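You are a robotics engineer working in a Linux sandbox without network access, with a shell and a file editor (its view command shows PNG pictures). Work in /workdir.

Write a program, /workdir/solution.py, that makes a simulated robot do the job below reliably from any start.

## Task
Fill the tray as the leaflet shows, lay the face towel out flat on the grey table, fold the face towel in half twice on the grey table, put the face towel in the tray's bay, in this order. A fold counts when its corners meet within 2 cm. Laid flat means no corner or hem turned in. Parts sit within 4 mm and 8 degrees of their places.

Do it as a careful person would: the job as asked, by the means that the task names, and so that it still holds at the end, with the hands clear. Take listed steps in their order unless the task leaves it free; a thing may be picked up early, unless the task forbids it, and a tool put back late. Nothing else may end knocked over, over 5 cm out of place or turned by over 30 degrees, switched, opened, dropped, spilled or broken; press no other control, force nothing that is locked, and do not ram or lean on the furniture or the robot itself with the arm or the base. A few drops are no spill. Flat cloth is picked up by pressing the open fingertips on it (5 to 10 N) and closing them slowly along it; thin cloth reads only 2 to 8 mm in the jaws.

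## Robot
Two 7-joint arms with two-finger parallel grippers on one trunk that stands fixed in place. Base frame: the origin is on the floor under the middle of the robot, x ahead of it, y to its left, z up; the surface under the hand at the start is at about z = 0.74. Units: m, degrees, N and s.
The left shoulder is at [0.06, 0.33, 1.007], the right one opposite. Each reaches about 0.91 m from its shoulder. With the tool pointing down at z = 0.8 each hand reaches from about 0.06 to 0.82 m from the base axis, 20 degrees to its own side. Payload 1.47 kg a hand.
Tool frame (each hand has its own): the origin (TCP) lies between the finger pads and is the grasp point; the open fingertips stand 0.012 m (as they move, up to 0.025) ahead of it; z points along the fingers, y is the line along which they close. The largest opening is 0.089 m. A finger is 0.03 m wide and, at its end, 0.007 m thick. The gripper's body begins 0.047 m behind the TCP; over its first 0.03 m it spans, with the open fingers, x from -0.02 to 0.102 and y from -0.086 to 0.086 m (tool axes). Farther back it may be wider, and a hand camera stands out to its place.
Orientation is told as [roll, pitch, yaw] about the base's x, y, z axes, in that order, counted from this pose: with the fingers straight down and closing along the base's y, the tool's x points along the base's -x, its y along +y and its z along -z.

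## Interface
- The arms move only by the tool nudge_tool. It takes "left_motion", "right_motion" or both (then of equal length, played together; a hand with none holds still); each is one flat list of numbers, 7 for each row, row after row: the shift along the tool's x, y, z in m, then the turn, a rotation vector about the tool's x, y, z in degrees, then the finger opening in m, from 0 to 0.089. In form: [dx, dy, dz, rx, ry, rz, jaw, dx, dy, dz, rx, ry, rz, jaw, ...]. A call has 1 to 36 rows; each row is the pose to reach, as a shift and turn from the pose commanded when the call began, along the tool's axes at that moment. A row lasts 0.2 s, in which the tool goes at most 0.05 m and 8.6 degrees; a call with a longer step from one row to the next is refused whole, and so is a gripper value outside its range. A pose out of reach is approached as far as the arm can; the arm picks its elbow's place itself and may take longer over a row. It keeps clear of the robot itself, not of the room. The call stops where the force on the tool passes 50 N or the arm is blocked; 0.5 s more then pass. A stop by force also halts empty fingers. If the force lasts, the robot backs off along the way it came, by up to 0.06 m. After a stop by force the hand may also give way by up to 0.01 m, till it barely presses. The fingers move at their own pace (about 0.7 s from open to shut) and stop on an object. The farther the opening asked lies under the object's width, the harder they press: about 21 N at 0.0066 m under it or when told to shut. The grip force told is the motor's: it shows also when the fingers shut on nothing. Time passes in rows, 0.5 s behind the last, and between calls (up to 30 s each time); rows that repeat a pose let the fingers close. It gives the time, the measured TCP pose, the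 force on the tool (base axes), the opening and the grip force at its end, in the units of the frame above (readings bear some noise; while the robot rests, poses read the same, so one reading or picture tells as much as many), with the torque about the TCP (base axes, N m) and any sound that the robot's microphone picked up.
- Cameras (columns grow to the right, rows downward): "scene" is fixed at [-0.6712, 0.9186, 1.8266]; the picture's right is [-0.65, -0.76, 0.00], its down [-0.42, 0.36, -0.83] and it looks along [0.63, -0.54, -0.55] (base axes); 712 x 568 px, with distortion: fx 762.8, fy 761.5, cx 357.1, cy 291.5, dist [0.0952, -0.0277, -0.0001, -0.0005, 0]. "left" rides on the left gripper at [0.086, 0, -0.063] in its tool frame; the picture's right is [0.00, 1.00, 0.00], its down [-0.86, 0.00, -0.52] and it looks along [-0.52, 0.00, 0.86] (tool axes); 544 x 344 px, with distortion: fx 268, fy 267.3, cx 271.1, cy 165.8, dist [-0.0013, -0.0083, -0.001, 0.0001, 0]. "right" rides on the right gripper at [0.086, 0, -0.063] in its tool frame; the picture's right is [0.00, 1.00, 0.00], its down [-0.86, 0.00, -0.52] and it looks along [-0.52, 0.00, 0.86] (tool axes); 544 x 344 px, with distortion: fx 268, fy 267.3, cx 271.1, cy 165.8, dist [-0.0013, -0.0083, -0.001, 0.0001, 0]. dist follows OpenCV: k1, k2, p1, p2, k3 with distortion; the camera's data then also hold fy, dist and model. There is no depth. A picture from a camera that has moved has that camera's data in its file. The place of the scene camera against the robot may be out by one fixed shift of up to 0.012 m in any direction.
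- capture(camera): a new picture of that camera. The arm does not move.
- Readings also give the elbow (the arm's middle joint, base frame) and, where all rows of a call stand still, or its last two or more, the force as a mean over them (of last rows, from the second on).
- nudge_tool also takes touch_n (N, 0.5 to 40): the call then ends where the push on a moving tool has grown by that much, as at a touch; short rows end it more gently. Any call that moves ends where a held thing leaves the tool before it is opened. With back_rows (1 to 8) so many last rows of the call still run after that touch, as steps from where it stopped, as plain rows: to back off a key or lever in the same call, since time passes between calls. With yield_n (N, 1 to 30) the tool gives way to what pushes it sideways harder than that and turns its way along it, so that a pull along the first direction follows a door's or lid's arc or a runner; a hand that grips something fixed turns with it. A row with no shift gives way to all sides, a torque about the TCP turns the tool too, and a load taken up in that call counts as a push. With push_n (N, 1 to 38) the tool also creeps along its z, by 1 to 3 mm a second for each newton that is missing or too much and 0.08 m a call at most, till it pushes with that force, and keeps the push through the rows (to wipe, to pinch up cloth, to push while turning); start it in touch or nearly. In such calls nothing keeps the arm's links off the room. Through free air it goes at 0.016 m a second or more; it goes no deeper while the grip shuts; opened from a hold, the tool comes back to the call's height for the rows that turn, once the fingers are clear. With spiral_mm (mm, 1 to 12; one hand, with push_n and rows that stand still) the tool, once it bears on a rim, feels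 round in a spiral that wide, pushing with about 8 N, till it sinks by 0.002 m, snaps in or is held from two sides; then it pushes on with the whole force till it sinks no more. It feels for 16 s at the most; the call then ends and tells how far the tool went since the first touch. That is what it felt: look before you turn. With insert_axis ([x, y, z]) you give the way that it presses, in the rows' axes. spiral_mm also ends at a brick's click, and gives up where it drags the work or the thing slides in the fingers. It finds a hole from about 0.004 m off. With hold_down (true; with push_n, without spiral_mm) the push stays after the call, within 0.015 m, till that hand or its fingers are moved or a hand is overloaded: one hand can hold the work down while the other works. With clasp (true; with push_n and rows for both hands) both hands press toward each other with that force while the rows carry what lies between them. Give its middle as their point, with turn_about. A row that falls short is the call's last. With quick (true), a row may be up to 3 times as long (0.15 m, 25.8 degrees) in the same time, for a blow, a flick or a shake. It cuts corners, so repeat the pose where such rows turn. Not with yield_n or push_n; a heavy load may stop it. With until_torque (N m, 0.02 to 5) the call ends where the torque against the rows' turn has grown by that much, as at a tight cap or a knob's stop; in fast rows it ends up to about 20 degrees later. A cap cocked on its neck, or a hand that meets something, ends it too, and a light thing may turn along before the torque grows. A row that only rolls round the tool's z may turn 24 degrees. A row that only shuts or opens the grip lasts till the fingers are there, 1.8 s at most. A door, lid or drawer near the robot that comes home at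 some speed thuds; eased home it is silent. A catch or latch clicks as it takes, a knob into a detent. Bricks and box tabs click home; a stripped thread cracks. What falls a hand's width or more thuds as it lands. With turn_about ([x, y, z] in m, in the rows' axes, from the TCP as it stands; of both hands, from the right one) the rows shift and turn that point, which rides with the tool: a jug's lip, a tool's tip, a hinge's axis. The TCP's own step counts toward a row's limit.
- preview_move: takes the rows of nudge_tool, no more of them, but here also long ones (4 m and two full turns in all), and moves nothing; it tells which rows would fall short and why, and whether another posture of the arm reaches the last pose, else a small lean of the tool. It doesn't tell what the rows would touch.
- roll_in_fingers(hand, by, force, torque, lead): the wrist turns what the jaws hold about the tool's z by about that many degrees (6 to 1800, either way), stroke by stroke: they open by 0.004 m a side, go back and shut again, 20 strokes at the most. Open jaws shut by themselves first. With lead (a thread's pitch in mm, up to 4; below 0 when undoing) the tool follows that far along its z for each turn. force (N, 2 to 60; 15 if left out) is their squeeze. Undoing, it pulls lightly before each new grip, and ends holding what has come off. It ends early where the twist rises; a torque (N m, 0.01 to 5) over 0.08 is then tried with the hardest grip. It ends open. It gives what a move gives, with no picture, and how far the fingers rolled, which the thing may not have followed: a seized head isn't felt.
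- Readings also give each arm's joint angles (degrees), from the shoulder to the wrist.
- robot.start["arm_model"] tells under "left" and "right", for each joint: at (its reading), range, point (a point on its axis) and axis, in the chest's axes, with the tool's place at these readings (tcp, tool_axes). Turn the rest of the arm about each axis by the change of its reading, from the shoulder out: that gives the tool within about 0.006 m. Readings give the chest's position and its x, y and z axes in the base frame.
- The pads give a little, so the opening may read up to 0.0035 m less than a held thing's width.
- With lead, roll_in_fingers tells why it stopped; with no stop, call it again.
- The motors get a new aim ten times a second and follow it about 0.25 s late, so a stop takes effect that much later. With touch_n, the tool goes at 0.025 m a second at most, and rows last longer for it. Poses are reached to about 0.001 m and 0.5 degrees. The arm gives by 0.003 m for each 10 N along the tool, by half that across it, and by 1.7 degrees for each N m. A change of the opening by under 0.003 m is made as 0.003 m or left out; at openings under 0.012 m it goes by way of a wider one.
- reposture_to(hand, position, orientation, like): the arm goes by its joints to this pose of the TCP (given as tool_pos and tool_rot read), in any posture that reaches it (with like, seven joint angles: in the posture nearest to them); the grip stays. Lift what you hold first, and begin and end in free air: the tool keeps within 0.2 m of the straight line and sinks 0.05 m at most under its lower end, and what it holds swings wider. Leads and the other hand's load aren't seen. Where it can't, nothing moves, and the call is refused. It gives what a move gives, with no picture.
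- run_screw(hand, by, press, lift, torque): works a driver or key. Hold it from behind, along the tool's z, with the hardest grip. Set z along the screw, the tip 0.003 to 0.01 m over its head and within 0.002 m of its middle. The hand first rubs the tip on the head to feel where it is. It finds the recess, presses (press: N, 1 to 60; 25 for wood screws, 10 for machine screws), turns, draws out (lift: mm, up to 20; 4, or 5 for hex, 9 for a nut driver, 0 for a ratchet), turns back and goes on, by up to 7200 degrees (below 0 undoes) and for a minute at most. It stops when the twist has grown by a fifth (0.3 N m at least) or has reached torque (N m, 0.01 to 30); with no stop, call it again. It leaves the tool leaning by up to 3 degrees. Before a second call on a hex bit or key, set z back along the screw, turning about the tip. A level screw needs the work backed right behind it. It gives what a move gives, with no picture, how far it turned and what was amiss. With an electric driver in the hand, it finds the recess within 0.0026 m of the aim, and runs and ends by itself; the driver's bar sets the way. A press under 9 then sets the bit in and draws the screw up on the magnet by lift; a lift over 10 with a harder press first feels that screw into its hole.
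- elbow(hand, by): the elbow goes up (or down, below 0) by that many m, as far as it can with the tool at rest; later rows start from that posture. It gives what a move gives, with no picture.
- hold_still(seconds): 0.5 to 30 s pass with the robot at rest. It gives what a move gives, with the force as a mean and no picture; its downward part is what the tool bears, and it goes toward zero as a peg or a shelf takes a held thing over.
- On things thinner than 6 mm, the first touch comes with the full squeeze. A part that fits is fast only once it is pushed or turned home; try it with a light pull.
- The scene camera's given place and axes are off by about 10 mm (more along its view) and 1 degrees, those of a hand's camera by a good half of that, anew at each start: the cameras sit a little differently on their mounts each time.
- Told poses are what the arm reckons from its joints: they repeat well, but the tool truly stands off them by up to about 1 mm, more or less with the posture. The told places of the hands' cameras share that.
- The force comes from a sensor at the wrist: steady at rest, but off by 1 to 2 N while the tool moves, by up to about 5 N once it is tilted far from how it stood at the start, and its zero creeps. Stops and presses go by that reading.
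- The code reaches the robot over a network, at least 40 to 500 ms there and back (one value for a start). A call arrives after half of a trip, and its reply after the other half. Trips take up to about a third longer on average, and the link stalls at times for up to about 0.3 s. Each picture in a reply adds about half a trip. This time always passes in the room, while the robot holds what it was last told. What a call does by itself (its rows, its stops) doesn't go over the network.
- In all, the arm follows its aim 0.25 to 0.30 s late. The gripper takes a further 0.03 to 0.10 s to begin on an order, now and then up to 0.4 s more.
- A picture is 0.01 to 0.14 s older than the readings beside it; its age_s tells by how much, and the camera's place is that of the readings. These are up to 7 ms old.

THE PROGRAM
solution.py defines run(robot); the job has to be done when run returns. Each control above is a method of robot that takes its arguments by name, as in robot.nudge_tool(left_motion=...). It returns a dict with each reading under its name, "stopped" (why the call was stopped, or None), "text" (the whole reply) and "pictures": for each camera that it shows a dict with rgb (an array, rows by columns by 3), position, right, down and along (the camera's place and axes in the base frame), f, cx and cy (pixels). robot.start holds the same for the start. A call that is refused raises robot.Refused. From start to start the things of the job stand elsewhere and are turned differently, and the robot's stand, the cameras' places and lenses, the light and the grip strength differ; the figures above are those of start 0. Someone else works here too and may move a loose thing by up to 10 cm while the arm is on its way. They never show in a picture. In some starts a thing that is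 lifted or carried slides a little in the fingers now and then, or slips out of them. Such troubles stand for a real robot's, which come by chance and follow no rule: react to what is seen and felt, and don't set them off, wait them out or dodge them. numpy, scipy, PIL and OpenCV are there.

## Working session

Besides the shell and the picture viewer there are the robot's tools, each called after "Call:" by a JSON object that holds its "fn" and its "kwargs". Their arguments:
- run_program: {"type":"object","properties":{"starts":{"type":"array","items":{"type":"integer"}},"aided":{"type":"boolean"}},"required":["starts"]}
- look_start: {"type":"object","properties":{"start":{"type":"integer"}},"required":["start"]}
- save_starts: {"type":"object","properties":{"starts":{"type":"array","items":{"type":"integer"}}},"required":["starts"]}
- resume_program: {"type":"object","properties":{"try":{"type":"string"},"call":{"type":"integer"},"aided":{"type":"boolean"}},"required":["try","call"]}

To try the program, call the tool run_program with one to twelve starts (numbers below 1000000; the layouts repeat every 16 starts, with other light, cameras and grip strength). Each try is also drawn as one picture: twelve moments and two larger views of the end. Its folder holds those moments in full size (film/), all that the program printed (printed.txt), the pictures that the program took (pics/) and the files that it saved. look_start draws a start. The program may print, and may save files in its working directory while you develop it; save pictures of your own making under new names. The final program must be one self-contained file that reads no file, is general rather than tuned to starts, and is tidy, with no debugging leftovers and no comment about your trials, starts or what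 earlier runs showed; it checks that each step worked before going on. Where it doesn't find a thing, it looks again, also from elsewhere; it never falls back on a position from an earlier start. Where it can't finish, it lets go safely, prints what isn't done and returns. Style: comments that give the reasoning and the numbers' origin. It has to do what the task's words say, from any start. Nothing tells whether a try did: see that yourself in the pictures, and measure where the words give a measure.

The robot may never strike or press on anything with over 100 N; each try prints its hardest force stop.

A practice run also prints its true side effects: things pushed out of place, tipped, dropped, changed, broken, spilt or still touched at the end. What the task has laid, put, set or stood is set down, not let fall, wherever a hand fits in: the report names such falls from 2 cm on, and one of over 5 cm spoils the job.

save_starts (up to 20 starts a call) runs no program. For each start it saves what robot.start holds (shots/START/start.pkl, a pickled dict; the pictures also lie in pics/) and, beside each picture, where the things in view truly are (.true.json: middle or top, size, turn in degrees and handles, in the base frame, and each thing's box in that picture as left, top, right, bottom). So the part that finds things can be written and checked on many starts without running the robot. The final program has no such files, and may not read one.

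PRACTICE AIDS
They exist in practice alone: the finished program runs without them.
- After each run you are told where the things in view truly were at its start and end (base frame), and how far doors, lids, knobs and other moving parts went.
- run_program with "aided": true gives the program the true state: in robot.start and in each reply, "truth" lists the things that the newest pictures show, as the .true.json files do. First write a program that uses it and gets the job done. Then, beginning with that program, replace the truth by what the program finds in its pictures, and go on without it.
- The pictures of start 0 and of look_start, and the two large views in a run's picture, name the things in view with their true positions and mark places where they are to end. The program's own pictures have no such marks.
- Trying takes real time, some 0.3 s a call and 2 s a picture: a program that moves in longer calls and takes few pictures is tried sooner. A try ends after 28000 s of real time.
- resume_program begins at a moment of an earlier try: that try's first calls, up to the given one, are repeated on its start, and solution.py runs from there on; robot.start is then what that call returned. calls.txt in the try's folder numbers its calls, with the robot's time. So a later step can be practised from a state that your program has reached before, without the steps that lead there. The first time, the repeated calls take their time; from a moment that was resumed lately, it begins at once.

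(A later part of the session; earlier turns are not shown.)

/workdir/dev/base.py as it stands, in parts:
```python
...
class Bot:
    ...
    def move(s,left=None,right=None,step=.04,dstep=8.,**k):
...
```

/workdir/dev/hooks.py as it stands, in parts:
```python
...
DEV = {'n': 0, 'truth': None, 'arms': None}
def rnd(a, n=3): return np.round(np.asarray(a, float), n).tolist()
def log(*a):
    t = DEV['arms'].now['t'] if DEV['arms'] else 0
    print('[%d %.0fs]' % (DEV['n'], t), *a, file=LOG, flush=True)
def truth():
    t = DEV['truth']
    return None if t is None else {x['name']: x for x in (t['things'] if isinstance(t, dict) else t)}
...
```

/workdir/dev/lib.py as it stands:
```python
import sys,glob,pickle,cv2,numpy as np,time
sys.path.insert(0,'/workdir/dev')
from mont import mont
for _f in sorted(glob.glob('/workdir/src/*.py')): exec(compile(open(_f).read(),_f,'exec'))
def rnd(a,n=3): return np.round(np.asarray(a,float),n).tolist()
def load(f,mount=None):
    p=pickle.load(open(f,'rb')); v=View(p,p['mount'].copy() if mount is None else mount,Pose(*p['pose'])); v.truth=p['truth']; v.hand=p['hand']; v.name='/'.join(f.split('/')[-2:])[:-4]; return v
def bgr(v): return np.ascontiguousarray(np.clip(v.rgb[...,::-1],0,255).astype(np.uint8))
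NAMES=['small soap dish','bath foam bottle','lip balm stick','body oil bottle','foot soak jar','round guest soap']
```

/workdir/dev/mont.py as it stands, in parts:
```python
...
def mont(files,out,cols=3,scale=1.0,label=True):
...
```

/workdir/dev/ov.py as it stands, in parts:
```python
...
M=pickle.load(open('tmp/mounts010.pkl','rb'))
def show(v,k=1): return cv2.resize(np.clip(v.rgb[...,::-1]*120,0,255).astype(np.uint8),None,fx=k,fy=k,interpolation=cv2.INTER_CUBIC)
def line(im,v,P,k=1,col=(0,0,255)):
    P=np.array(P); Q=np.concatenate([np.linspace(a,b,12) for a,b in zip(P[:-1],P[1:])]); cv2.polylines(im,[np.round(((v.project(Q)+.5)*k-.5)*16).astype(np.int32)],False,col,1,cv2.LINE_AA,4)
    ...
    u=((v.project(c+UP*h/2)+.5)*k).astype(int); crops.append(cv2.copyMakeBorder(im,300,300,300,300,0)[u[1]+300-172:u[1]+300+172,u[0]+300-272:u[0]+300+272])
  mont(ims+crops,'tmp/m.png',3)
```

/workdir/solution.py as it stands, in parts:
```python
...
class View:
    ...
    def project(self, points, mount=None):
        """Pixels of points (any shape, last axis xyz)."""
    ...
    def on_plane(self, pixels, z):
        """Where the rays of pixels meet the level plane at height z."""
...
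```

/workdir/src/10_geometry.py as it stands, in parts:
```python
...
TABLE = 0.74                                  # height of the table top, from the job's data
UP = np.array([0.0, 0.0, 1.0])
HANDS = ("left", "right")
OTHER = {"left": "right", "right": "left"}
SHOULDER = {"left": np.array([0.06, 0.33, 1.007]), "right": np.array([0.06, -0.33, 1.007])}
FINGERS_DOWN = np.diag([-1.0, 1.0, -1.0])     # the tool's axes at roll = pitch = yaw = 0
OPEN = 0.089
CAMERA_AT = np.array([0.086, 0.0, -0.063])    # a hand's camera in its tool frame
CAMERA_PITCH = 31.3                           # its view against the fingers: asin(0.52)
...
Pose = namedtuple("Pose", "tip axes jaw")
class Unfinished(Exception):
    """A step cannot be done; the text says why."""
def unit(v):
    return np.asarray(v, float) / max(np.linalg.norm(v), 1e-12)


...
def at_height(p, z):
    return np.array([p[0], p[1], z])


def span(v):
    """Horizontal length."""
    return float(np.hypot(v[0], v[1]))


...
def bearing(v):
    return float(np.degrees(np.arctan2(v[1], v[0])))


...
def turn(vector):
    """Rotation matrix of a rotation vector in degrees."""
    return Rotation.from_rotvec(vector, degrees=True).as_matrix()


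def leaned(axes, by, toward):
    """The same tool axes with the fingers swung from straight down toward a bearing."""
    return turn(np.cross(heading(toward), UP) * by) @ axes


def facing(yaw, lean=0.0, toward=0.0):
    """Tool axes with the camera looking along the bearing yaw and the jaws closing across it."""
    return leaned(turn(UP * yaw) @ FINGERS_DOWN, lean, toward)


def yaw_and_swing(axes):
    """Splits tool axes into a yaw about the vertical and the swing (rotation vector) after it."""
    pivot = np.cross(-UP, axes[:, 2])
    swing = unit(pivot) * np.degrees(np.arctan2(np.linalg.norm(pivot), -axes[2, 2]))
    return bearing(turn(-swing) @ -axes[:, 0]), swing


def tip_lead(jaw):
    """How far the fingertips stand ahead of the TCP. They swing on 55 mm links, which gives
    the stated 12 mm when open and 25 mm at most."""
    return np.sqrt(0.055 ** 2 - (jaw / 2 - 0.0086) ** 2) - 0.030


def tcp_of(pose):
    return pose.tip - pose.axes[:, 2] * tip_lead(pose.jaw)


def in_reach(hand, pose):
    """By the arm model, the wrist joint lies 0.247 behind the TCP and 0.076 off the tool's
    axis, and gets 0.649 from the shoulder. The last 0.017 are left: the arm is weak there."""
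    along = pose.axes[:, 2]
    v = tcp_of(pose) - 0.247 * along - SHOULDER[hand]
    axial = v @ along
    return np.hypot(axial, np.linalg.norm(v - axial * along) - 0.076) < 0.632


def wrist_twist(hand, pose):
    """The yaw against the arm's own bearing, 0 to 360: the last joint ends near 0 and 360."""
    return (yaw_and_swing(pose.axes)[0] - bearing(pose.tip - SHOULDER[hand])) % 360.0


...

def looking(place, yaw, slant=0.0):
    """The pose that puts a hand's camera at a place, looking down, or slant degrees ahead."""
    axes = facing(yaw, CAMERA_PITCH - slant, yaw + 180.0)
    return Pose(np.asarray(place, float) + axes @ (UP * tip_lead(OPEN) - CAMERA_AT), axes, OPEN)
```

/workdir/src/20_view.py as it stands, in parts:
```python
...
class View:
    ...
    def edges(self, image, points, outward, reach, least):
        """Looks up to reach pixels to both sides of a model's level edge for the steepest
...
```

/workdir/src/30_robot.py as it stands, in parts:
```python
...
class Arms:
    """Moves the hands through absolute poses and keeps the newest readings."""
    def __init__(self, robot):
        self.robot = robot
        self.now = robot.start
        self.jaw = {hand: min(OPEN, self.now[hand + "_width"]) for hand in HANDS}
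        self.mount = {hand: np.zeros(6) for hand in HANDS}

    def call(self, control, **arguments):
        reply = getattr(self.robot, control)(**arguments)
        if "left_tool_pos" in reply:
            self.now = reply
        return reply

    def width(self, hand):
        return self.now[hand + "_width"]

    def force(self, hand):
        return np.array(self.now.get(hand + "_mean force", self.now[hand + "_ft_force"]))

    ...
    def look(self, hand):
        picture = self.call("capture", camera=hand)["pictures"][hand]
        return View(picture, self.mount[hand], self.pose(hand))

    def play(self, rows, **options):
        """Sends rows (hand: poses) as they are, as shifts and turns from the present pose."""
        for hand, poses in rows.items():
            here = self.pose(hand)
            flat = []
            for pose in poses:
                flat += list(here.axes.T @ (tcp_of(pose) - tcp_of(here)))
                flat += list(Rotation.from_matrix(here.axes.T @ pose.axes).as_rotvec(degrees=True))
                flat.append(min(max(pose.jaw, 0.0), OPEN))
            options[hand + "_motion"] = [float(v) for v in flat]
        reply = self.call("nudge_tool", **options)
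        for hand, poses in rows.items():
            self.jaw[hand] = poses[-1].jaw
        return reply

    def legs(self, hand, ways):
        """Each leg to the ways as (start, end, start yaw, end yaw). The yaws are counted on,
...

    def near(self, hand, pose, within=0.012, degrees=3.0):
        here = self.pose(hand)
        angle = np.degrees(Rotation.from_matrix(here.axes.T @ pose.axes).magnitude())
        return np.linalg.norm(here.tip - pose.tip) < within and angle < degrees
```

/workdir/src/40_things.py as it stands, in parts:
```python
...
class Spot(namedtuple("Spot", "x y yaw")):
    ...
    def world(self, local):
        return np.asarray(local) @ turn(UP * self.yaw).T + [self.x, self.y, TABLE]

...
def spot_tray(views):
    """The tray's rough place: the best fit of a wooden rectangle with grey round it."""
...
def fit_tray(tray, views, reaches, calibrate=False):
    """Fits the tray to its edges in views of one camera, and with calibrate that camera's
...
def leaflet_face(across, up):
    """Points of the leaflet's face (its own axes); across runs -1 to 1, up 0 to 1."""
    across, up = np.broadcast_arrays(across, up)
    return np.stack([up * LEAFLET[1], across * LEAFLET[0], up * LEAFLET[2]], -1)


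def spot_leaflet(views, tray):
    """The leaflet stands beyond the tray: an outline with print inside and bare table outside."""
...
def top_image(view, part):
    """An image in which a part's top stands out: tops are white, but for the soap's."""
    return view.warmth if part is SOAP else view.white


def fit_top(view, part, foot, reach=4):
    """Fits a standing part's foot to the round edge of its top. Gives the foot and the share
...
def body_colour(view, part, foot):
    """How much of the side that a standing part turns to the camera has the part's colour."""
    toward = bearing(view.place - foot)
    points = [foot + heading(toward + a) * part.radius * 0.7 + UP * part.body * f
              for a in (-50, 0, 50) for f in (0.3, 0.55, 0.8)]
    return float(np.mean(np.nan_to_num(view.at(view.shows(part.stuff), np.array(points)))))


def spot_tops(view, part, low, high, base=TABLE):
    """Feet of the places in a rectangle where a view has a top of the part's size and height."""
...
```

```bash
cd /workdir; python3 - <<'EOF'
s=open('/workdir/src/10_geometry.py').read()
a=s.index('def in_reach'); b=s.index('def wrist_twist')
s=s[:a]+'''def opened(pose, jaw):
    """The pose after the jaws alone have moved: the TCP stays, the fingertips swing."""
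    return Pose(tcp_of(pose) + pose.axes[:, 2] * tip_lead(jaw), pose.axes, jaw)


def raised(pose, by):
    return pose._replace(tip=pose.tip + UP * by)


def at_least(pose, z):
    return raised(pose, max(0.0, z - pose.tip[2]))


def stretch_of(hand, pose):
    """From the shoulder to the wrist joint, which by the arm model lies 0.247 behind the TCP
    and 0.076 off the tool's axis."""
    along = pose.axes[:, 2]
    v = tcp_of(pose) - 0.247 * along - SHOULDER[hand]
    axial = v @ along
    return np.hypot(axial, np.linalg.norm(v - axial * along) - 0.076)


def in_reach(hand, pose):
    """The elbow allows a stretch of 0.12 to 0.649; near both ends the arm moves badly."""
    return 0.17 < stretch_of(hand, pose) < 0.632


'''+s[b:]
a=s.index('def looking')
s=s[:a]+'''def looking(hand, target, distance, yaw):
    """The pose that shows a target to a hand's camera from straight above, or else swung round
    the target toward or away from the shoulder as far as an easy reach needs."""
    target = np.asarray(target, float)
    axes = facing(yaw, CAMERA_PITCH, yaw + 180.0)
    offset = UP * distance + axes @ (UP * tip_lead(OPEN) - CAMERA_AT)
    for by in sorted(range(-40, 61, 2), key=abs):
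        swing = leaned(np.eye(3), by, bearing(target - SHOULDER[hand]))
        pose = Pose(target + swing @ offset, swing @ axes, OPEN)
        if 0.27 < stretch_of(hand, pose) < 0.62:
            break
    return pose


def hand_balls(pose):
    """Centres and radii of balls that cover a gripper, as the other hand's camera shows it:
    x, y in the tool's axes, distance behind the fingertips, radius."""
    pad, link = pose.jaw / 2 + 0.006, 0.05 + 0.3 * pose.jaw
    paired = [(x, pad, back, 0.007) for x in (-0.008, 0.008) for back in (0.007, 0.02, 0.033)]
    paired += [(0, pad + 0.002, 0.047, 0.013), (0, (pad + link) / 2, 0.062, 0.011),
               (0, link, 0.078, 0.011), (0, 0.028, 0.089, 0.028), (0, 0.02, 0.13, 0.036)]
    single = [(0, 0, 0.089, 0.028), (0, 0, 0.18, 0.046), (0, 0, 0.24, 0.06),     # palm, wrist
              (-0.04, 0, 0.12, 0.025), (0.06, 0, 0.125, 0.012), (0.095, 0, 0.097, 0.023)]
    balls = np.vstack([paired, np.array(paired) * [1, -1, 1, 1], single])
    return pose.tip + (balls[:, :3] * [1, 1, -1]) @ pose.axes.T, balls[:, 3]

'''
open('/workdir/src/10_geometry.py','w').write(s)

s=open('/workdir/src/30_robot.py').read()
s=s.replace("""        self.mount = {hand: np.zeros(6) for hand in HANDS}
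""","""        self.shut = {hand: False for hand in HANDS}   # squeezing, whatever the poses' jaw says
        self.mount = {hand: np.zeros(6) for hand in HANDS}
""")
s=s.replace("flat.append(min(max(pose.jaw, 0.0), OPEN))","flat.append(0.0 if self.shut[hand] else min(max(pose.jaw, 0.0), OPEN))")
a=s.index('    def go('); b=s.index('    def near')
s=s[:a]+'''    def rows(self, ways, step=0.04, twist=8.0):
        """Rows that take the hands together through their ways (hand: pose or list of poses)
        by at most step metres and twist degrees each."""
        ways = {hand: [w] if isinstance(w, Pose) else w for hand, w in ways.items()}
        rows = {hand: [] for hand in ways}
        for together in zip(*[self.legs(hand, w) for hand, w in ways.items()]):
            count = 1
            for start, end, yaw, goal in together:
                swing = np.linalg.norm(yaw_and_swing(end.axes)[1] - yaw_and_swing(start.axes)[1])
                angle = np.hypot(goal - yaw, swing)
                length = np.linalg.norm(end.tip - start.tip)
                count = max(count, int(np.ceil(max(length / step, angle / twist) - 1e-6)))
            for hand, (start, end, yaw, goal) in zip(ways, together):
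                first, last = yaw_and_swing(start.axes)[1], yaw_and_swing(end.axes)[1]
                for f in np.arange(1, count + 1) / count:
                    axes = turn(first + f * (last - first)) @ facing(yaw + f * (goal - yaw))
                    rows[hand].append(Pose(start.tip + f * (end.tip - start.tip), axes,
                                           start.jaw + f * (end.jaw - start.jaw)))
        return rows

    def go(self, ways, step=0.04, twist=8.0, **options):
        """Moves the hands through their ways. Tells whether they got there unstopped."""
        rows = self.rows(ways, step, twist)
        total = len(next(iter(rows.values())))
        for part in np.array_split(np.arange(total), -(-total // 36)):   # 36 rows fit a call
            reply = self.play({hand: [r[i] for i in part] for hand, r in rows.items()}, **options)
            if reply["stopped"] or not all(self.near(h, r[part[-1]]) for h, r in rows.items()):
                return False
        return True

    def grip(self, hand, width):
        """Shuts the jaws on something about that wide. Tells whether they hold it."""
        self.shut[hand] = True
        self.play({hand: [opened(self.pose(hand), width)]})
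        return self.holds(hand, width)

    def holds(self, hand, width):
        return -0.005 < self.width(hand) - width < 0.003   # the pads give by up to 3.5 mm

    def release(self, hand, jaw):
        self.shut[hand] = False
        self.play({hand: [opened(self.pose(hand), jaw)]})

'''+s[b:]
open('/workdir/src/30_robot.py','w').write(s)
EOF
cat > src/50_room.py <<'EOF'

# ---------------------------------------------------------------------------------------
# What stands where, and moving among it
# ---------------------------------------------------------------------------------------

OVER_ALL = TABLE + 0.115                      # 24 mm over the tallest part in its pocket


class Room:
    """Keeps the places of the things on the table up to date and the hands clear of them."""

    def __init__(self, arms):
        self.arms = arms
        self.tray = self.leaflet = None
        self.feet = {}                        # part: the middle of its underside

    def gap(self, centres, radii, but=None):
        """The least distance of balls from the things on the table, but for one part."""
        gaps = [np.full(len(radii), 1.0)]
        if self.tray:
            local = self.tray.local(centres)
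            out = np.c_[np.abs(local[:, :2]) - TRAY_HALF, local[:, 2] - WALL_TOP]
            if but is None or out[:, :2].max(1).min() > -0.02:   # not when setting a part in
                gaps.append(np.linalg.norm(np.maximum(out, 0), axis=1))
        if self.leaflet:                      # taken as a solid wedge on its 0.193 deep base
            local = self.leaflet.local(centres)
            face = local @ unit([-LEAFLET[2], 0.0, LEAFLET[1]])
            out = np.c_[np.maximum(face, local[:, 0] - 0.193), np.abs(local[:, 1]) - LEAFLET[0],
                        local[:, 2] - LEAFLET[2]]
            gaps.append(np.linalg.norm(np.maximum(out, 0), axis=1) + np.minimum(out.max(1), 0))
        for part, foot in self.feet.items():
            if part is not but:
                off = centres - foot
                for radius, height in ((part.radius, part.body), (part.top, part.height)):
                    out = np.c_[np.hypot(off[:, 0], off[:, 1]) - radius, off[:, 2] - height]
                    gaps.append(np.linalg.norm(np.maximum(out, 0), axis=1))
        return float((np.min(gaps, 0) - radii).min())

    def route(self, hand, goal, below):
        """Up, across and down to a goal; round the leaflet on the robot's side if need be.
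        below is how far a load hangs under the fingertips."""
        up, over = (at_least(p, OVER_ALL + below) for p in (self.arms.pose(hand), goal))
        across = self.arms.rows({hand: [up, over]})[hand]
        halfway = min(across, key=lambda p: np.linalg.norm(2 * p.tip - up.tip - over.tip))
        routes = []
        for back in (0.0, 0.05, 0.1, 0.15, 0.2):
            way = [up, halfway._replace(tip=halfway.tip - [back, 0, 0]), over]
            gap = min(self.gap(*hand_balls(p)) for p in self.arms.rows({hand: way})[hand])
            routes.append((min(gap, 0.03) - back / 100, way + [goal]))
            if gap >= 0.03:
                break
        return max(routes, key=lambda r: r[0])[1]

    def travel(self, goals, below=0.0, step=0.045):
        """Takes hands to poses through free air. An arm that has wound itself up goes there
        by its joints."""
        if self.arms.go({h: self.route(h, goal, below) for h, goal in goals.items()}, step):
            return
        for hand, goal in goals.items():
            if not self.arms.near(hand, goal) and not self.arms.go({hand: self.route(hand, goal, below)}):
                self.arms.unwind(hand, at_least(goal, OVER_ALL + below + 0.06))
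                if not self.arms.go({hand: goal}):
                    raise Unfinished(f"the {hand} arm cannot get to {np.round(goal.tip, 2)}")

    def vantage(self, hand, target, distance, twist=0.0):
        """A looking pose, with the wrist turned by twist from the middle of its range."""
        target = at_height(target, TABLE)
        return looking(hand, target, distance, bearing(target - SHOULDER[hand]) + 180.0 + twist)

    def view(self, hand, target, distance, twist=0.0):
        self.travel({hand: self.vantage(hand, target, distance, twist)})
        return self.arms.look(hand)

    def park(self, hand):
        """Out at its own side, high over the table."""
        self.travel({hand: self.vantage(hand, [0.42, SHOULDER[hand][1] * 1.7], 0.40)})

    def survey(self):
        """Finds the tray, calibrates both cameras on it, then finds the leaflet and the parts."""
        views = {hand: [] for hand in HANDS}
        # From 0.45 up, a picture covers 0.55 of the table's depth and 0.9 of its width.
        for x, y in ((0.68, 0.27), (0.44, 0.30), (0.55, 0.18), (0.55, 0.48)):
            self.travel({h: self.vantage(h, [x, y * np.sign(SHOULDER[h][1])], 0.45) for h in HANDS})
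            for hand in HANDS:
                views[hand].append(self.arms.look(hand))
            self.tray = spot_tray(views["left"] + views["right"])
            if self.tray and len(views["left"]) > 1:
                break
        if self.tray is None:
            raise Unfinished("the tray was not found")
        wide = views["left"] + views["right"]
        for hand, rounds in (("left", ((0.30, -60), (0.28, 60), (0.22, 0))),
                             ("right", ((0.28, 75), (0.28, -75), (0.19, 0)))):
            self.park(OTHER[hand])
            views[hand] += self.calibrate(hand, views[hand], rounds)
        self.leaflet = spot_leaflet(wide, self.tray)
        self.spot_parts(views["right"])
        log('tray', rnd(self.tray), 'leaflet', self.leaflet and rnd(self.leaflet), {p.name: rnd(f) for p, f in self.feet.items()})  #DEV

    def calibrate(self, hand, earlier, rounds):
        """Turning the camera parts its sideways error from the tray's place, and changing its
        height parts its tilt from its shift. If the fit is poor, the tray was moved meanwhile."""
        for _ in range(3):
            views = [self.view(hand, self.tray.world([0.05, 0, 0]), distance, twist)
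                     for distance, twist in rounds]
            self.arms.mount[hand][:] = 0.0
            self.tray = spot_tray(views[-2:]) or self.tray
            self.tray = fit_tray(self.tray, earlier + views, (25, 10, 6, 3, 3), True)[0]
            counts = [fit_tray(self.tray, [view], (3,))[1] for view in views]
            log('calibrated', hand, rnd(self.arms.mount[hand] * [1e3, 1e3, 1e3, 1, 1, 1], 1), rnd(self.tray, 4), counts)  #DEV
            if min(counts) > 90:              # of 280 edge points, a picture shows about 200
                return views
            earlier = []
        raise Unfinished(f"the {hand} camera could not be calibrated on the tray")

    def on_leaflet(self, view, point):
        if self.leaflet is None:
            return False
        corners = self.leaflet.world(leaflet_face(np.array([-1, 1, 1, -1]), np.array([0, 0, 1, 1])))
        rim = np.vstack([np.linspace(corners[k - 1], corners[k], 8) for k in range(4)])
        return cv2.pointPolygonTest(np.float32(view.project(rim)),
                                    tuple(np.float32(view.project(point))), False) > 0

    def spot_parts(self, views):
        """Brings the places of the parts that stand on the table up to date. A top counts
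        where the part was before, or where some view shows the part's colour under it."""
        for part in PARTS:
            known = self.feet.get(part)
            if known is not None and known[2] > TABLE:
                continue                      # it sits in the tray
            found = []
            for view in views:
                middle = view.on_plane(view.centre, TABLE)[:2]
                wide = 1.1 * (view.place[2] - TABLE)
                for foot in spot_tops(view, part, middle - wide, middle + wide):
                    colour = max(body_colour(other, part, foot) for other in views)
                    same = known is not None and span(foot - known) < 0.004
                    if (same or colour > 0.25) and self.is_free(part, foot) \
                            and not self.on_leaflet(view, foot):
                        found.append((same + colour - np.linalg.norm(view.place - foot), foot))
            if found:
                self.feet[part] = max(found, key=lambda f: f[0])[1]

    def is_free(self, part, foot):
        """Whether a part could stand there on the table: not in the tray, not out of reach."""
        return (np.max(np.abs(self.tray.local(foot)[:2]) - TRAY_HALF) > 0.5 * part.radius
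                and np.all(foot[:2] > WORK_AREA[0]) and np.all(foot[:2] < WORK_AREA[1]))

    def search(self, part):
        """Looks for a part round its last place, then over all the table on the tray's side."""
        last = self.feet.pop(part, None)
        places = [] if last is None else [(last, 0.3, 0), (last + [0.08, -0.05, 0], 0.33, 50)]
        places += [(self.tray.world([u, v, 0]), 0.4, twist) for u, v, twist in (
            (0.25, -0.2, 0), (-0.05, -0.25, 40), (0.1, -0.38, -40), (0.3, -0.05, 0), (0.0, 0.15, 0))]
        views = []
        for place, distance, twist in places:
            views = views[-2:] + [self.view("right", place, distance, twist)]
            self.spot_parts(views)
            if part in self.feet:
                return
        raise Unfinished(f"the {part.name} was not found standing on the table")

    def track_tray(self, view):
        """Refits the tray in a close view. Tells whether it still stands about where it did."""
        tray, count = fit_tray(self.tray, [view], (6, 3))
        log('track', count, rnd((np.array(tray) - self.tray) * [1e3, 1e3, 1], 2))  #DEV
        if count < 60:                        # less than two pockets' worth of edge points
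            return False
        self.move_tray(tray)
        return True

    def refind_tray(self, hand):
        for distance, twist in ((0.38, 0), (0.42, 50), (0.42, -50)):
            view = self.view(hand, self.tray.world([0.03, 0, 0]), distance, twist)
            rough = spot_tray([view])
            if rough:
                tray, count = fit_tray(rough, [view], (15, 6, 3))
                if count > 60:
                    return self.move_tray(tray)
        raise Unfinished("the tray was lost from sight")

    def move_tray(self, tray):
        for part, foot in self.feet.items():
            if foot[2] > TABLE:
                self.feet[part] = tray.world(self.tray.local(foot))
        self.tray = tray

EOF
cat > src/60_fill.py <<'EOF'

# ---------------------------------------------------------------------------------------
# Filling the tray. The parts stand on the right, so the right hand does it.
# ---------------------------------------------------------------------------------------

class Filler:
    HAND = "right"

    def __init__(self, room):
        self.room, self.arms = room, room.arms

    def seat(self, part):
        """Where a part's foot belongs, and how deep that lies under the rim round it."""
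        if part is SOAP:
            return self.room.feet[DISH] + UP * DISH_FLOOR, DISH.height - DISH_FLOOR
        return self.room.tray.world([POCKET_U, part.pocket, TRAY_FLOOR]), BLOCK_TOP - TRAY_FLOOR

    def best_hold(self, part, foot, tilt):
        """The best way to hold a part that stands at foot, with the fingers tilted about their
        closing line. Parts are round, so the yaw is free. Gives a score in metres of room."""
        best = (-1.0, None)
        but = DISH if part is SOAP and foot[2] > TABLE else part
        for twist in range(50, 311, 10):
            yaw = bearing(foot - SHOULDER[self.HAND]) + twist
            hold = Pose(foot + UP * part.grip, facing(yaw, tilt, yaw), 2 * part.radius)
            if in_reach(self.HAND, hold) and in_reach(self.HAND, at_least(hold, OVER_ALL + part.grip)):
                loose = opened(hold, hold.jaw + 0.016)
                gap = min(self.room.gap(*hand_balls(raised(loose, h)), but) for h in (0, 0.02, 0.05, 0.1))
                best = max(best, (min(gap, 0.015) - 2e-5 * abs(twist - 180), hold), key=lambda b: b[0])
        return best

    def plan(self, part):
        """The least tilt at which the hand has reach and room at both ends of the move."""
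        best = (-1.0, None)
        for tilt in (0, -8, 8, -16, 16, -24, 24, -32, 32, -40):
            if best[0] < 0.015 - 2e-4 * abs(tilt):
                here = self.best_hold(part, self.room.feet[part], tilt)[0]
                there = self.best_hold(part, self.seat(part)[0], tilt)[0]
                best = max(best, (min(here, there) - 2e-4 * abs(tilt), tilt), key=lambda b: b[0])
        log('plan', part.name, rnd(best[0], 4), best[1])  #DEV
        if best[1] is None:
            raise Unfinished(f"the {part.name} or its place is out of reach")
        return best[1]

    def pick(self, part):
        """One attempt to take a part up. Gives the tilt of the hold, or None."""
        hand, room = self.HAND, self.room
        if part not in room.feet:
            room.search(part)
        tilt, planned = self.plan(part), dict(room.feet)
        hold = self.best_hold(part, planned[part], tilt)[1]
        room.travel({hand: at_least(opened(hold, hold.jaw + 0.016), OVER_ALL)})
        view = self.arms.look(hand)
        room.spot_parts([view])
        foot, share = fit_top(view, part, room.feet[part])
        devpart(self.arms, 'seen', part, foot, share, 'yaw', round(yaw_and_swing(hold.axes)[0]))  #DEV
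        if share < 0.6:
            room.search(part)
            return None
        if any(span(room.feet[p] - planned.get(p, UP)) > 0.008 for p in room.feet):
            return None                       # something was moved: plan anew
        hold = hold._replace(tip=foot + UP * part.grip)
        loose = opened(hold, hold.jaw + 0.016)
        self.arms.go({hand: at_least(loose, foot[2] + part.height + 0.012)})
        if self.arms.go({hand: loose}, step=0.005, touch_n=5.0) and self.arms.grip(hand, hold.jaw):
            del room.feet[part]
            return tilt
        log('grip failed', self.arms.width(hand))  #DEV
        self.arms.release(hand, hold.jaw + 0.016)
        return None

    def insert(self, part, hold, depth):
        """Lowers the held part into its place. Tells whether it went past the rim."""
        hand = self.HAND
        self.arms.go({hand: raised(hold, depth + 0.008)}, step=0.025)
        self.arms.go({hand: raised(hold, -0.003)}, step=0.002, touch_n=4.0)
        log('touch', rnd((self.arms.pose(hand).tip - hold.tip) * 1e3, 1), rnd(self.arms.force(hand), 1))  #DEV
        if self.arms.pose(hand).tip[2] - hold.tip[2] > depth - 0.005:
            here = self.arms.pose(hand)
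            reply = self.arms.play({hand: [here] * 4}, push_n=6.0, spiral_mm=4.0,
                                   insert_axis=[float(v) for v in -here.axes[2]])
            log('spiral', rnd((self.arms.pose(hand).tip - hold.tip) * 1e3, 1), rnd(self.arms.force(hand), 1), reply['stopped'])  #DEV
        return self.arms.pose(hand).tip[2] - hold.tip[2] < depth - 0.005

    def place(self, part, tilt):
        """One attempt to set the held part in. Tells whether it then sits in its place."""
        hand, room = self.HAND, self.room
        hold = self.best_hold(part, self.seat(part)[0], tilt)[1]
        room.travel({hand: at_least(hold, OVER_ALL + part.grip)}, part.grip, step=0.035)
        view = self.arms.look(hand)
        room.track_tray(view)
        if part is SOAP:
            room.feet[DISH] = fit_top(view, DISH, room.feet[DISH])[0]
        tip = self.arms.pose(hand).tip  #DEV
        f, share = fit_top(view, part, tip - UP * part.grip, 8); devpart(self.arms, 'in hand', part, f, share, 'vs tip', rnd((f - tip) @ facing(yaw_and_swing(hold.axes)[0]) * 1e3, 1)[:2], 'width', self.arms.width(hand), 'yaw', round(yaw_and_swing(hold.axes)[0]))  #DEV
        seat, depth = self.seat(part)
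        hold = hold._replace(tip=seat + UP * part.grip)
        self.insert(part, hold, depth)
        self.arms.look(hand)  #DEV
        self.arms.release(hand, hold.jaw + 0.012)
        self.arms.go({hand: at_least(self.arms.pose(hand), OVER_ALL)}, step=0.025)
        foot, share = fit_top(self.arms.look(hand), part, seat)
        devpart(self.arms, 'placed', part, foot, share, 'vs seat', rnd((foot - seat) * 1e3, 1))  #DEV
        room.feet[part] = foot
        return share > 0.6 and span(foot - seat) < 0.003

    def run(self):
        for part in PARTS:
            for _ in range(6):
                tilt = self.pick(part)
                if tilt is not None:
                    self.place(part, tilt)
                    break

EOF
python3 - <<'EOF'
s=open('/workdir/src/30_robot.py').read()
s=s.replace('''    def near(self''','''    def unwind(self, hand, pose):
        """Goes to a pose by the joints, into the posture nearest to the one of the start."""
        angles = Rotation.from_matrix(pose.axes @ FINGERS_DOWN).as_euler("xyz", degrees=True)
        try:
            self.call("reposture_to", hand=hand, position=[float(v) for v in tcp_of(pose)],
                      orientation=[float(v) for v in angles],
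                      like=list(self.robot.start[hand + "_joint angles"][:6]) + [0.0])
        except self.robot.Refused:
            pass

    def near(self''')
open('/workdir/src/30_robot.py','w').write(s)
s=open('/workdir/dev/hooks.py').read()
s+='''
TN=dict(zip([p.name for p in PARTS],['small soap dish','round guest soap','foot soak jar','lip balm stick','body oil bottle','bath foam bottle']))
def devpart(arms,what,part,foot,share,*more):
    T=truth(); t=T.get(TN[part.name]) if T else None
    log(what,part.name,rnd(foot),'share %.2f'%share,'' if t is None else 'true-est %s tilt %s'%(rnd((np.array(t['centre'])-UP*part.height/2-foot)*1e3,1),t.get('tilt')),*more)
'''
open('/workdir/dev/hooks.py','w').write(s)
EOF
cat > dev/e11.py <<'EOF'
def run(robot):
    a=Arms(robot); DEV['truth']=robot.start.get('truth'); room=Room(a)
    try:
        room.survey(); Filler(room).run()
    except Unfinished as e: print('UNFINISHED',e); log('UNFINISHED',e)
EOF
cat > dev/build.sh <<'EOF'
#!/bin/sh
cd /workdir; cat src/*.py dev/hooks.py dev/$1.py > solution.py; python3 -c "import solution" && rm -f log.txt
EOF
chmod +x dev/build.sh; dev/build.sh e11
```

```text
(no output)
```

Call:
{"fn": "run_program", "kwargs": {"starts": [0,6], "aided": true}}

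```text
start 0: the program ran to its end; ended at 233 s after 121 calls; force stops 0; side effects: none; picture: runs/012_start0/film.png
truly, at the start (base frame, m): small soap dish middle [0.271, -0.368, 0.751], turned 2.0 degrees; bath foam bottle middle [0.435, -0.279, 0.782], turned 3.0 degrees; lip balm stick middle [0.355, -0.342, 0.771], turned -43.0 degrees; body oil bottle middle [0.233, -0.275, 0.776], turned 54.0 degrees; foot soak jar middle [0.532, -0.431, 0.766], turned -95.0 degrees; round guest soap middle [0.541, -0.295, 0.751], turned -22.0 degrees; face towel middle [0.396, 0.225, 0.757], its own corners [[0.352, 0.264, 0.743], [0.299, 0.169, 0.743], [0.554, 0.208, 0.743], [0.37, 0.334, 0.751]], 40% lying open; grey table top [0.57, 0.109, 0.74], turned 90.0 degrees; tray's bay top [0.361, -0.117, 0.746], turned 90.0 degrees; guest tray middle [0.395, -0.117, 0.751], turned -90.0 degrees; leaflet middle [0.727, 0.175, 0.873], turned -86.0 degrees
truly, at the end (base frame, m): small soap dish middle [0.503, -0.034, 0.757], turned 47.0 degrees; bath foam bottle middle [0.504, -0.088, 0.788], turned 73.0 degrees; lip balm stick middle [0.503, -0.126, 0.777], turned -15.0 degrees; body oil bottle middle [0.503, -0.164, 0.782], turned 127.0 degrees; foot soak jar middle [0.532, -0.431, 0.766], turned -95.0 degrees; round guest soap middle [0.503, -0.036, 0.771], turned 8.0 degrees; face towel middle [0.396, 0.225, 0.757], its own corners [[0.352, 0.264, 0.743], [0.299, 0.169, 0.743], [0.554, 0.208, 0.743], [0.37, 0.334, 0.751]], 40% lying open; grey table top [0.57, 0.109, 0.74], turned 90.0 degrees; tray's bay top [0.361, -0.117, 0.746], turned 90.0 degrees; guest tray middle [0.395, -0.117, 0.751], turned -90.0 degrees; leaflet middle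 [0.727, 0.175, 0.873], turned -86.0 degrees

start 6: the program ran to its end; ended at 233 s after 125 calls; force stops 0; side effects: none; picture: runs/012_start6/film.png
truly, at the start (base frame, m): small soap dish middle [0.75, -0.361, 0.751], turned -162.0 degrees; bath foam bottle middle [0.88, -0.253, 0.782], turned 1.0 degrees; lip balm stick middle [0.53, -0.309, 0.771], turned -5.0 degrees; body oil bottle middle [0.587, -0.323, 0.776], turned -175.0 degrees; foot soak jar middle [0.646, -0.356, 0.766], turned 121.0 degrees; round guest soap middle [0.709, -0.251, 0.751], turned 60.0 degrees; face towel middle [0.633, 0.264, 0.757], its own corners [[0.599, 0.331, 0.743], [0.51, 0.251, 0.743], [0.748, 0.189, 0.743], [0.751, 0.354, 0.745]], 41% lying open; grey table top [0.77, 0.159, 0.74], turned 90.0 degrees; tray's bay top [0.561, -0.066, 0.746], turned 90.0 degrees; guest tray middle [0.595, -0.066, 0.751], turned -90.0 degrees
truly, at the end (base frame, m): small soap dish middle [0.703, 0.018, 0.757], turned -131.0 degrees; bath foam bottle middle [0.703, -0.037, 0.788], turned 80.0 degrees; lip balm stick middle [0.703, -0.076, 0.777], turned 14.0 degrees; body oil bottle middle [0.703, -0.112, 0.782], turned -97.0 degrees; foot soak jar middle [0.646, -0.356, 0.766], turned 121.0 degrees; round guest soap middle [0.703, 0.017, 0.771], turned 81.0 degrees; face towel middle [0.633, 0.264, 0.757], its own corners [[0.599, 0.331, 0.743], [0.51, 0.251, 0.743], [0.748, 0.189, 0.743], [0.751, 0.354, 0.745]], 41% lying open; grey table top [0.77, 0.159, 0.74], turned 90.0 degrees; tray's bay top [0.561, -0.066, 0.746], turned 90.0 degrees; guest tray middle [0.595, -0.066, 0.751], turned -90.0 degrees; leaflet middle [0.9, 0.139, 0.873],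 turned -89.0 degrees
```

```bash
cd /workdir; cut -c1-220 runs/012_start0/log.txt; cut -c1-220 runs/012_start6/log.txt | grep -v "foot soak\|grip failed"
```

```text
[13 28s] calibrated left [0.0, -1.0, -6.6, 0.4, 0.7, 0.2] [0.3942, -0.1171, -0.2231] [273, 220, 217]
[20 49s] calibrated right [3.0, 3.2, 11.0, -0.1, 0.3, -0.9] [0.395, -0.1176, 0.1393] [256, 241, 157]
[20 49s] tray [0.395, -0.118, 0.139] leaflet [0.628, 0.163, 4.0] {'soap dish': [0.271, -0.369, 0.74], 'soap': [0.541, -0.296, 0.74], 'foot soak jar': [0.532, -0.431, 0.74], 'lip balm': [0.355, -0.343, 0.74], 'body oil': 
[20 49s] plan soap dish 0.0134 8
[22 55s] seen soap dish [0.271, -0.369, 0.74] share 1.00 true-est [-0.2, 1.2, 0.0] tilt 0 yaw 169
[27 66s] track 124 [0.57, 0.25, 0.14]
[27 66s] in hand soap dish [0.501, -0.037, 0.854] share 0.50 true-est [1.6, 1.5, 0.7] tilt 0 vs tip [-3.2, 0.4] width 0.0548 yaw -146
[29 72s] touch [0.1, -0.2, 0.3] [-0.2, 0.2, 0.0]
[33 76s] placed soap dish [0.504, -0.035, 0.746] share 1.00 true-est [-0.6, 1.2, 0.0] tilt 0 vs seat [0.2, -1.4, 0.0]
[33 76s] plan soap 0.015 0
[35 79s] seen soap [0.543, -0.296, 0.74] share 1.00 true-est [-1.8, 1.1, -0.5] tilt 0 yaw -176
[40 90s] track 112 [0.06, 0.12, -0.11]
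[40 90s] in hand soap [0.503, -0.036, 0.855] share 0.00 true-est [-1.3, -1.3, 0.1] tilt 1 vs tip [0.0, 0.0] width 0.0392 yaw -146
[42 95s] touch [0.5, 0.1, 9.9] [0.2, -0.1, 0.4]
[46 99s] placed soap [0.505, -0.035, 0.75] share 0.50 true-est [-2.0, -0.5, 9.5] tilt 0 vs seat [1.3, -0.2, 0.0]
[46 99s] plan foot soak jar 0.015 0
[48 103s] seen foot soak jar [0.533, -0.431, 0.74] share 0.50 true-est [-1.1, 0.3, 0.0] tilt 0 yaw 168
[52 109s] plan foot soak jar 0.015 0
[54 113s] seen foot soak jar [0.533, -0.432, 0.74] share 0.56 true-est [-1.2, 0.6, 0.0] tilt 0 yaw 168
[58 120s] plan foot soak jar 0.015 0
[60 124s] seen foot soak jar [0.533, -0.432, 0.74] share 0.56 true-est [-1.2, 0.7, 0.0] tilt 0 yaw 168
[64 130s] plan foot soak jar 0.015 0
[66 134s] seen foot soak jar [0.533, -0.432, 0.74] share 0.59 true-est [-1.0, 0.6, 0.0] tilt 0 yaw 168
[70 140s] plan foot soak jar 0.015 0
[72 144s] seen foot soak jar [0.533, -0.431, 0.74] share 0.50 true-est [-1.1, 0.3, 0.0] tilt 0 yaw 168
[76 150s] plan foot soak jar 0.015 0
[78 154s] seen foot soak jar [0.533, -0.432, 0.74] share 0.56 true-est [-1.4, 0.8, 0.0] tilt 0 yaw 168
[82 161s] plan lip balm 0.015 0
[84 165s] seen lip balm [0.355, -0.343, 0.74] share 0.66 true-est [0.2, 1.2, 0.0] tilt 0 yaw 178
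[89 174s] track 124 [-0.2, 0.19, -0.1]
[89 174s] in hand lip balm [0.503, -0.13, 0.855] share 0.22 true-est [1.3, 3.9, -0.2] tilt 2 vs tip [-2.5, 2.4] width 0.0196 yaw -155
[91 180s] touch [-0.2, 0.4, 0.3] [-0.1, -0.1, 0.5]
[95 184s] placed lip balm [0.504, -0.127, 0.746] share 0.81 true-est [-0.9, 0.8, 0.0] tilt 0 vs seat [0.2, 0.2, 0.0]
[95 184s] plan body oil 0.0104 16
[97 188s] seen body oil [0.234, -0.275, 0.74] share 0.94 true-est [-0.6, 0.4, 0.0] tilt 0 yaw -163
[102 199s] track 72 [-0.96, 0.33, 0.2]
[102 199s] in hand body oil [0.504, -0.172, 0.856] share 0.88 true-est [-0.0, 4.9, -0.5] tilt 0 vs tip [-6.8, -0.1] width 0.026 yaw -89
[104 204s] touch [0.7, 0.8, 0.1] [0.1, -0.1, 0.4]
[108 208s] placed body oil [0.503, -0.165, 0.746] share 0.69 true-est [0.0, 0.8, 0.0] tilt 0 vs seat [0.0, -1.5, 0.0]
[108 208s] plan bath foam 0.014 0
[110 212s] seen bath foam [0.435, -0.281, 0.74] share 0.66 true-est [0.2, 1.8, -0.5] tilt 0 yaw -172
[115 222s] track 101 [0.76, -0.13, -0.12]
[115 222s] in hand bath foam [0.503, -0.091, 0.855] share 0.38 true-est [-0.8, 2.9, -0.1] tilt 1 vs tip [-3.5, 1.1] width 0.0296 yaw -101
[117 228s] touch [0.4, -0.2, 0.5] [0.4, 0.0, 0.5]
[121 232s] placed bath foam [0.504, -0.089, 0.746] share 0.69 true-est [0.0, 1.3, -0.5] tilt 0 vs seat [0.6, -1.7, 0.0]
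[13 27s] calibrated left [-3.1, 1.2, 7.8, 0.4, 0.5, -0.0] [0.5957, -0.0667, -0.071] [270, 242, 205]
[20 48s] calibrated right [-7.0, 0.1, -7.2, -0.7, -0.3, -0.3] [0.5937, -0.066, 0.1642] [261, 243, 178]
[20 48s] plan soap dish 0.0134 -8
[22 54s] seen soap dish [0.75, -0.361, 0.74] share 1.00 true-est [0.3, -0.5, 0.0] tilt 0 yaw 177
[27 64s] track 107 [0.46, -0.04, 0.09]
[27 64s] in hand soap dish [0.7, 0.017, 0.854] share 0.56 true-est [1.1, -0.2, 0.3] tilt 0 vs tip [-1.5, -0.4] width 0.0553 yaw -152
[29 70s] touch [0.5, 0.4, 0.7] [0.3, 0.2, 0.4]
[33 74s] placed soap dish [0.702, 0.018, 0.746] share 1.00 true-est [0.9, -0.4, 0.0] tilt 0 vs seat [0.0, 1.0, 0.0]
[33 74s] plan soap 0.0134 -8
[35 78s] seen soap [0.709, -0.25, 0.74] share 0.97 true-est [-0.3, -1.0, -0.5] tilt 0 yaw -173
[40 88s] track 100 [-0.15, -0.14, 0.08]
[40 88s] in hand soap [0.702, 0.019, 0.855] share 0.00 true-est [0.0, -1.1, 0.7] tilt 0 vs tip [0.0, 0.0] width 0.0395 yaw -152
[42 93s] touch [0.7, -0.3, 9.4] [-0.1, 0.2, 0.8]
[46 97s] placed soap [0.703, 0.019, 0.75] share 0.50 true-est [-0.5, -1.6, 9.5] tilt 0 vs seat [1.3, 0.3, 0.0]
[82 157s] plan lip balm 0.0134 -8
[84 160s] seen lip balm [0.53, -0.308, 0.74] share 0.81 true-est [0.4, -0.7, 0.0] tilt 0 yaw -177
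[89 170s] track 173 [-0.01, 0.5, -0.13]
[89 170s] in hand lip balm [0.702, -0.075, 0.854] share 0.00 true-est [0.5, -0.6, -0.3] tilt 1 vs tip [0.0, 0.0] width 0.0195 yaw -158
[91 176s] touch [-0.4, 0.4, 0.6] [-0.3, 0.3, 0.9]
[95 179s] placed lip balm [0.702, -0.076, 0.746] share 0.88 true-est [1.4, -0.0, 0.0] tilt 0 vs seat [-0.7, -0.7, 0.0]
[95 179s] plan body oil 0.0138 0
[97 183s] seen body oil [0.587, -0.323, 0.74] share 0.66 true-est [0.2, 0.5, 0.0] tilt 0 yaw -179
[102 193s] track 128 [-0.38, 0.32, 0.05]
[102 193s] in hand body oil [0.701, -0.113, 0.855] share 0.41 true-est [0.8, 1.4, 0.5] tilt 0 vs tip [-1.7, 0.0] width 0.026 yaw -101
[104 198s] touch [0.6, 0.2, -0.2] [0.0, -0.1, 0.5]
[108 202s] placed body oil [0.701, -0.112, 0.746] share 0.75 true-est [1.6, -0.0, 0.0] tilt 0 vs seat [-0.7, -0.1, 0.0]
[108 202s] plan bath foam 0.0066 -32
[110 206s] seen bath foam [0.88, -0.252, 0.74] share 0.56 true-est [0.1, -1.3, -0.5] tilt 0 yaw -175
[112 209s] plan bath foam 0.0066 -32
[114 212s] seen bath foam [0.88, -0.252, 0.74] share 0.69 true-est [-0.0, -1.4, -0.5] tilt 0 yaw -175
[119 222s] track 100 [0.32, -0.59, -0.06]
[119 222s] in hand bath foam [0.701, -0.037, 0.854] share 0.75 true-est [0.8, -0.3, 1.7] tilt 0 vs tip [-1.1, 0.2] width 0.0295 yaw -95
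[121 229s] touch [0.1, 0.9, -1.7] [0.2, 0.0, 0.9]
[125 232s] placed bath foam [0.702, -0.037, 0.746] share 0.94 true-est [1.3, -0.5, -0.5] tilt 0 vs seat [-0.4, 0.1, 0.0]
```

```bash
cd /workdir; cat > dev/t.py <<'EOF'
from ov import *
TN=dict(zip([p.name for p in PARTS],['small soap dish','round guest soap','foot soak jar','lip balm stick','body oil bottle','bath foam bottle']))
V={}
for s in (0,2,6,11,12,13): V[s]=[load(f,M[s,'right']) for f in sorted(glob.glob(f'runs/010_start{s}/p*_right.pkl'))]
for s in (0,6): V[s]+=[load(f) for f in sorted(glob.glob(f'runs/012_start{s}/p*_right.pkl'))[5:]]
for p in PARTS:
    r,h=p.top,p.height; feet={}
    for it in range(4):
        D=[]
        for s in V:
            for v in V[s]:
                t=v.truth.get(TN[p.name])
                if t is None or t['foot_top_z'][0]>.7405: continue
                f=feet.setdefault(s,at_height(t['centre'],TABLE))
                if np.linalg.norm(v.place-f)>.32: continue
                ok,px,ac=v.edges(top_image(v,p),f+RING*r+UP*h,RING,3,.04)
                if ok.sum()>24: D.append((s,v,ok,px[ok],ac[ok]))
        S=sorted(feet)
        def res(x): return np.concatenate([np.sum((v.project(np.r_[x[2+2*S.index(s):4+2*S.index(s)],TABLE+x[1]]+RING[ok]*x[0])-px)*ac,1) for s,v,ok,px,ac in D])
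        o=least_squares(res,np.r_[r,h,np.concatenate([feet[s][:2] for s in S])],loss='cauchy',f_scale=.7,x_scale=.001); r,h=o.x[:2]
        for i,s in enumerate(S): feet[s]=np.r_[o.x[2+2*i:4+2*i],TABLE]
    print(p.name,len(D),rnd([r*1e3,h*1e3],2),np.median(abs(o.fun)))
ims=[]
for n in ('p027','p030','p040','p043','p046','p089','p092','p102','p105'):
    v=load(f'runs/012_start0/{n}_right.pkl'); ims.append(show(v))
mont(ims,'tmp/m.png',3)
EOF
python3 dev/t.py
```

```text
soap dish 21 [27.91, 22.87] 0.18579925923123924
soap 21 [20.34, 21.23] 0.30782976566824083
foot soak jar 41 [16.76, 52.13] 0.28791425567551776
lip balm 22 [9.77, 62.45] 0.341036233429575
body oil 26 [7.84, 72.49] 0.3268780458197121
bath foam 20 [8.86, 85.22] 0.32193645242209157
```

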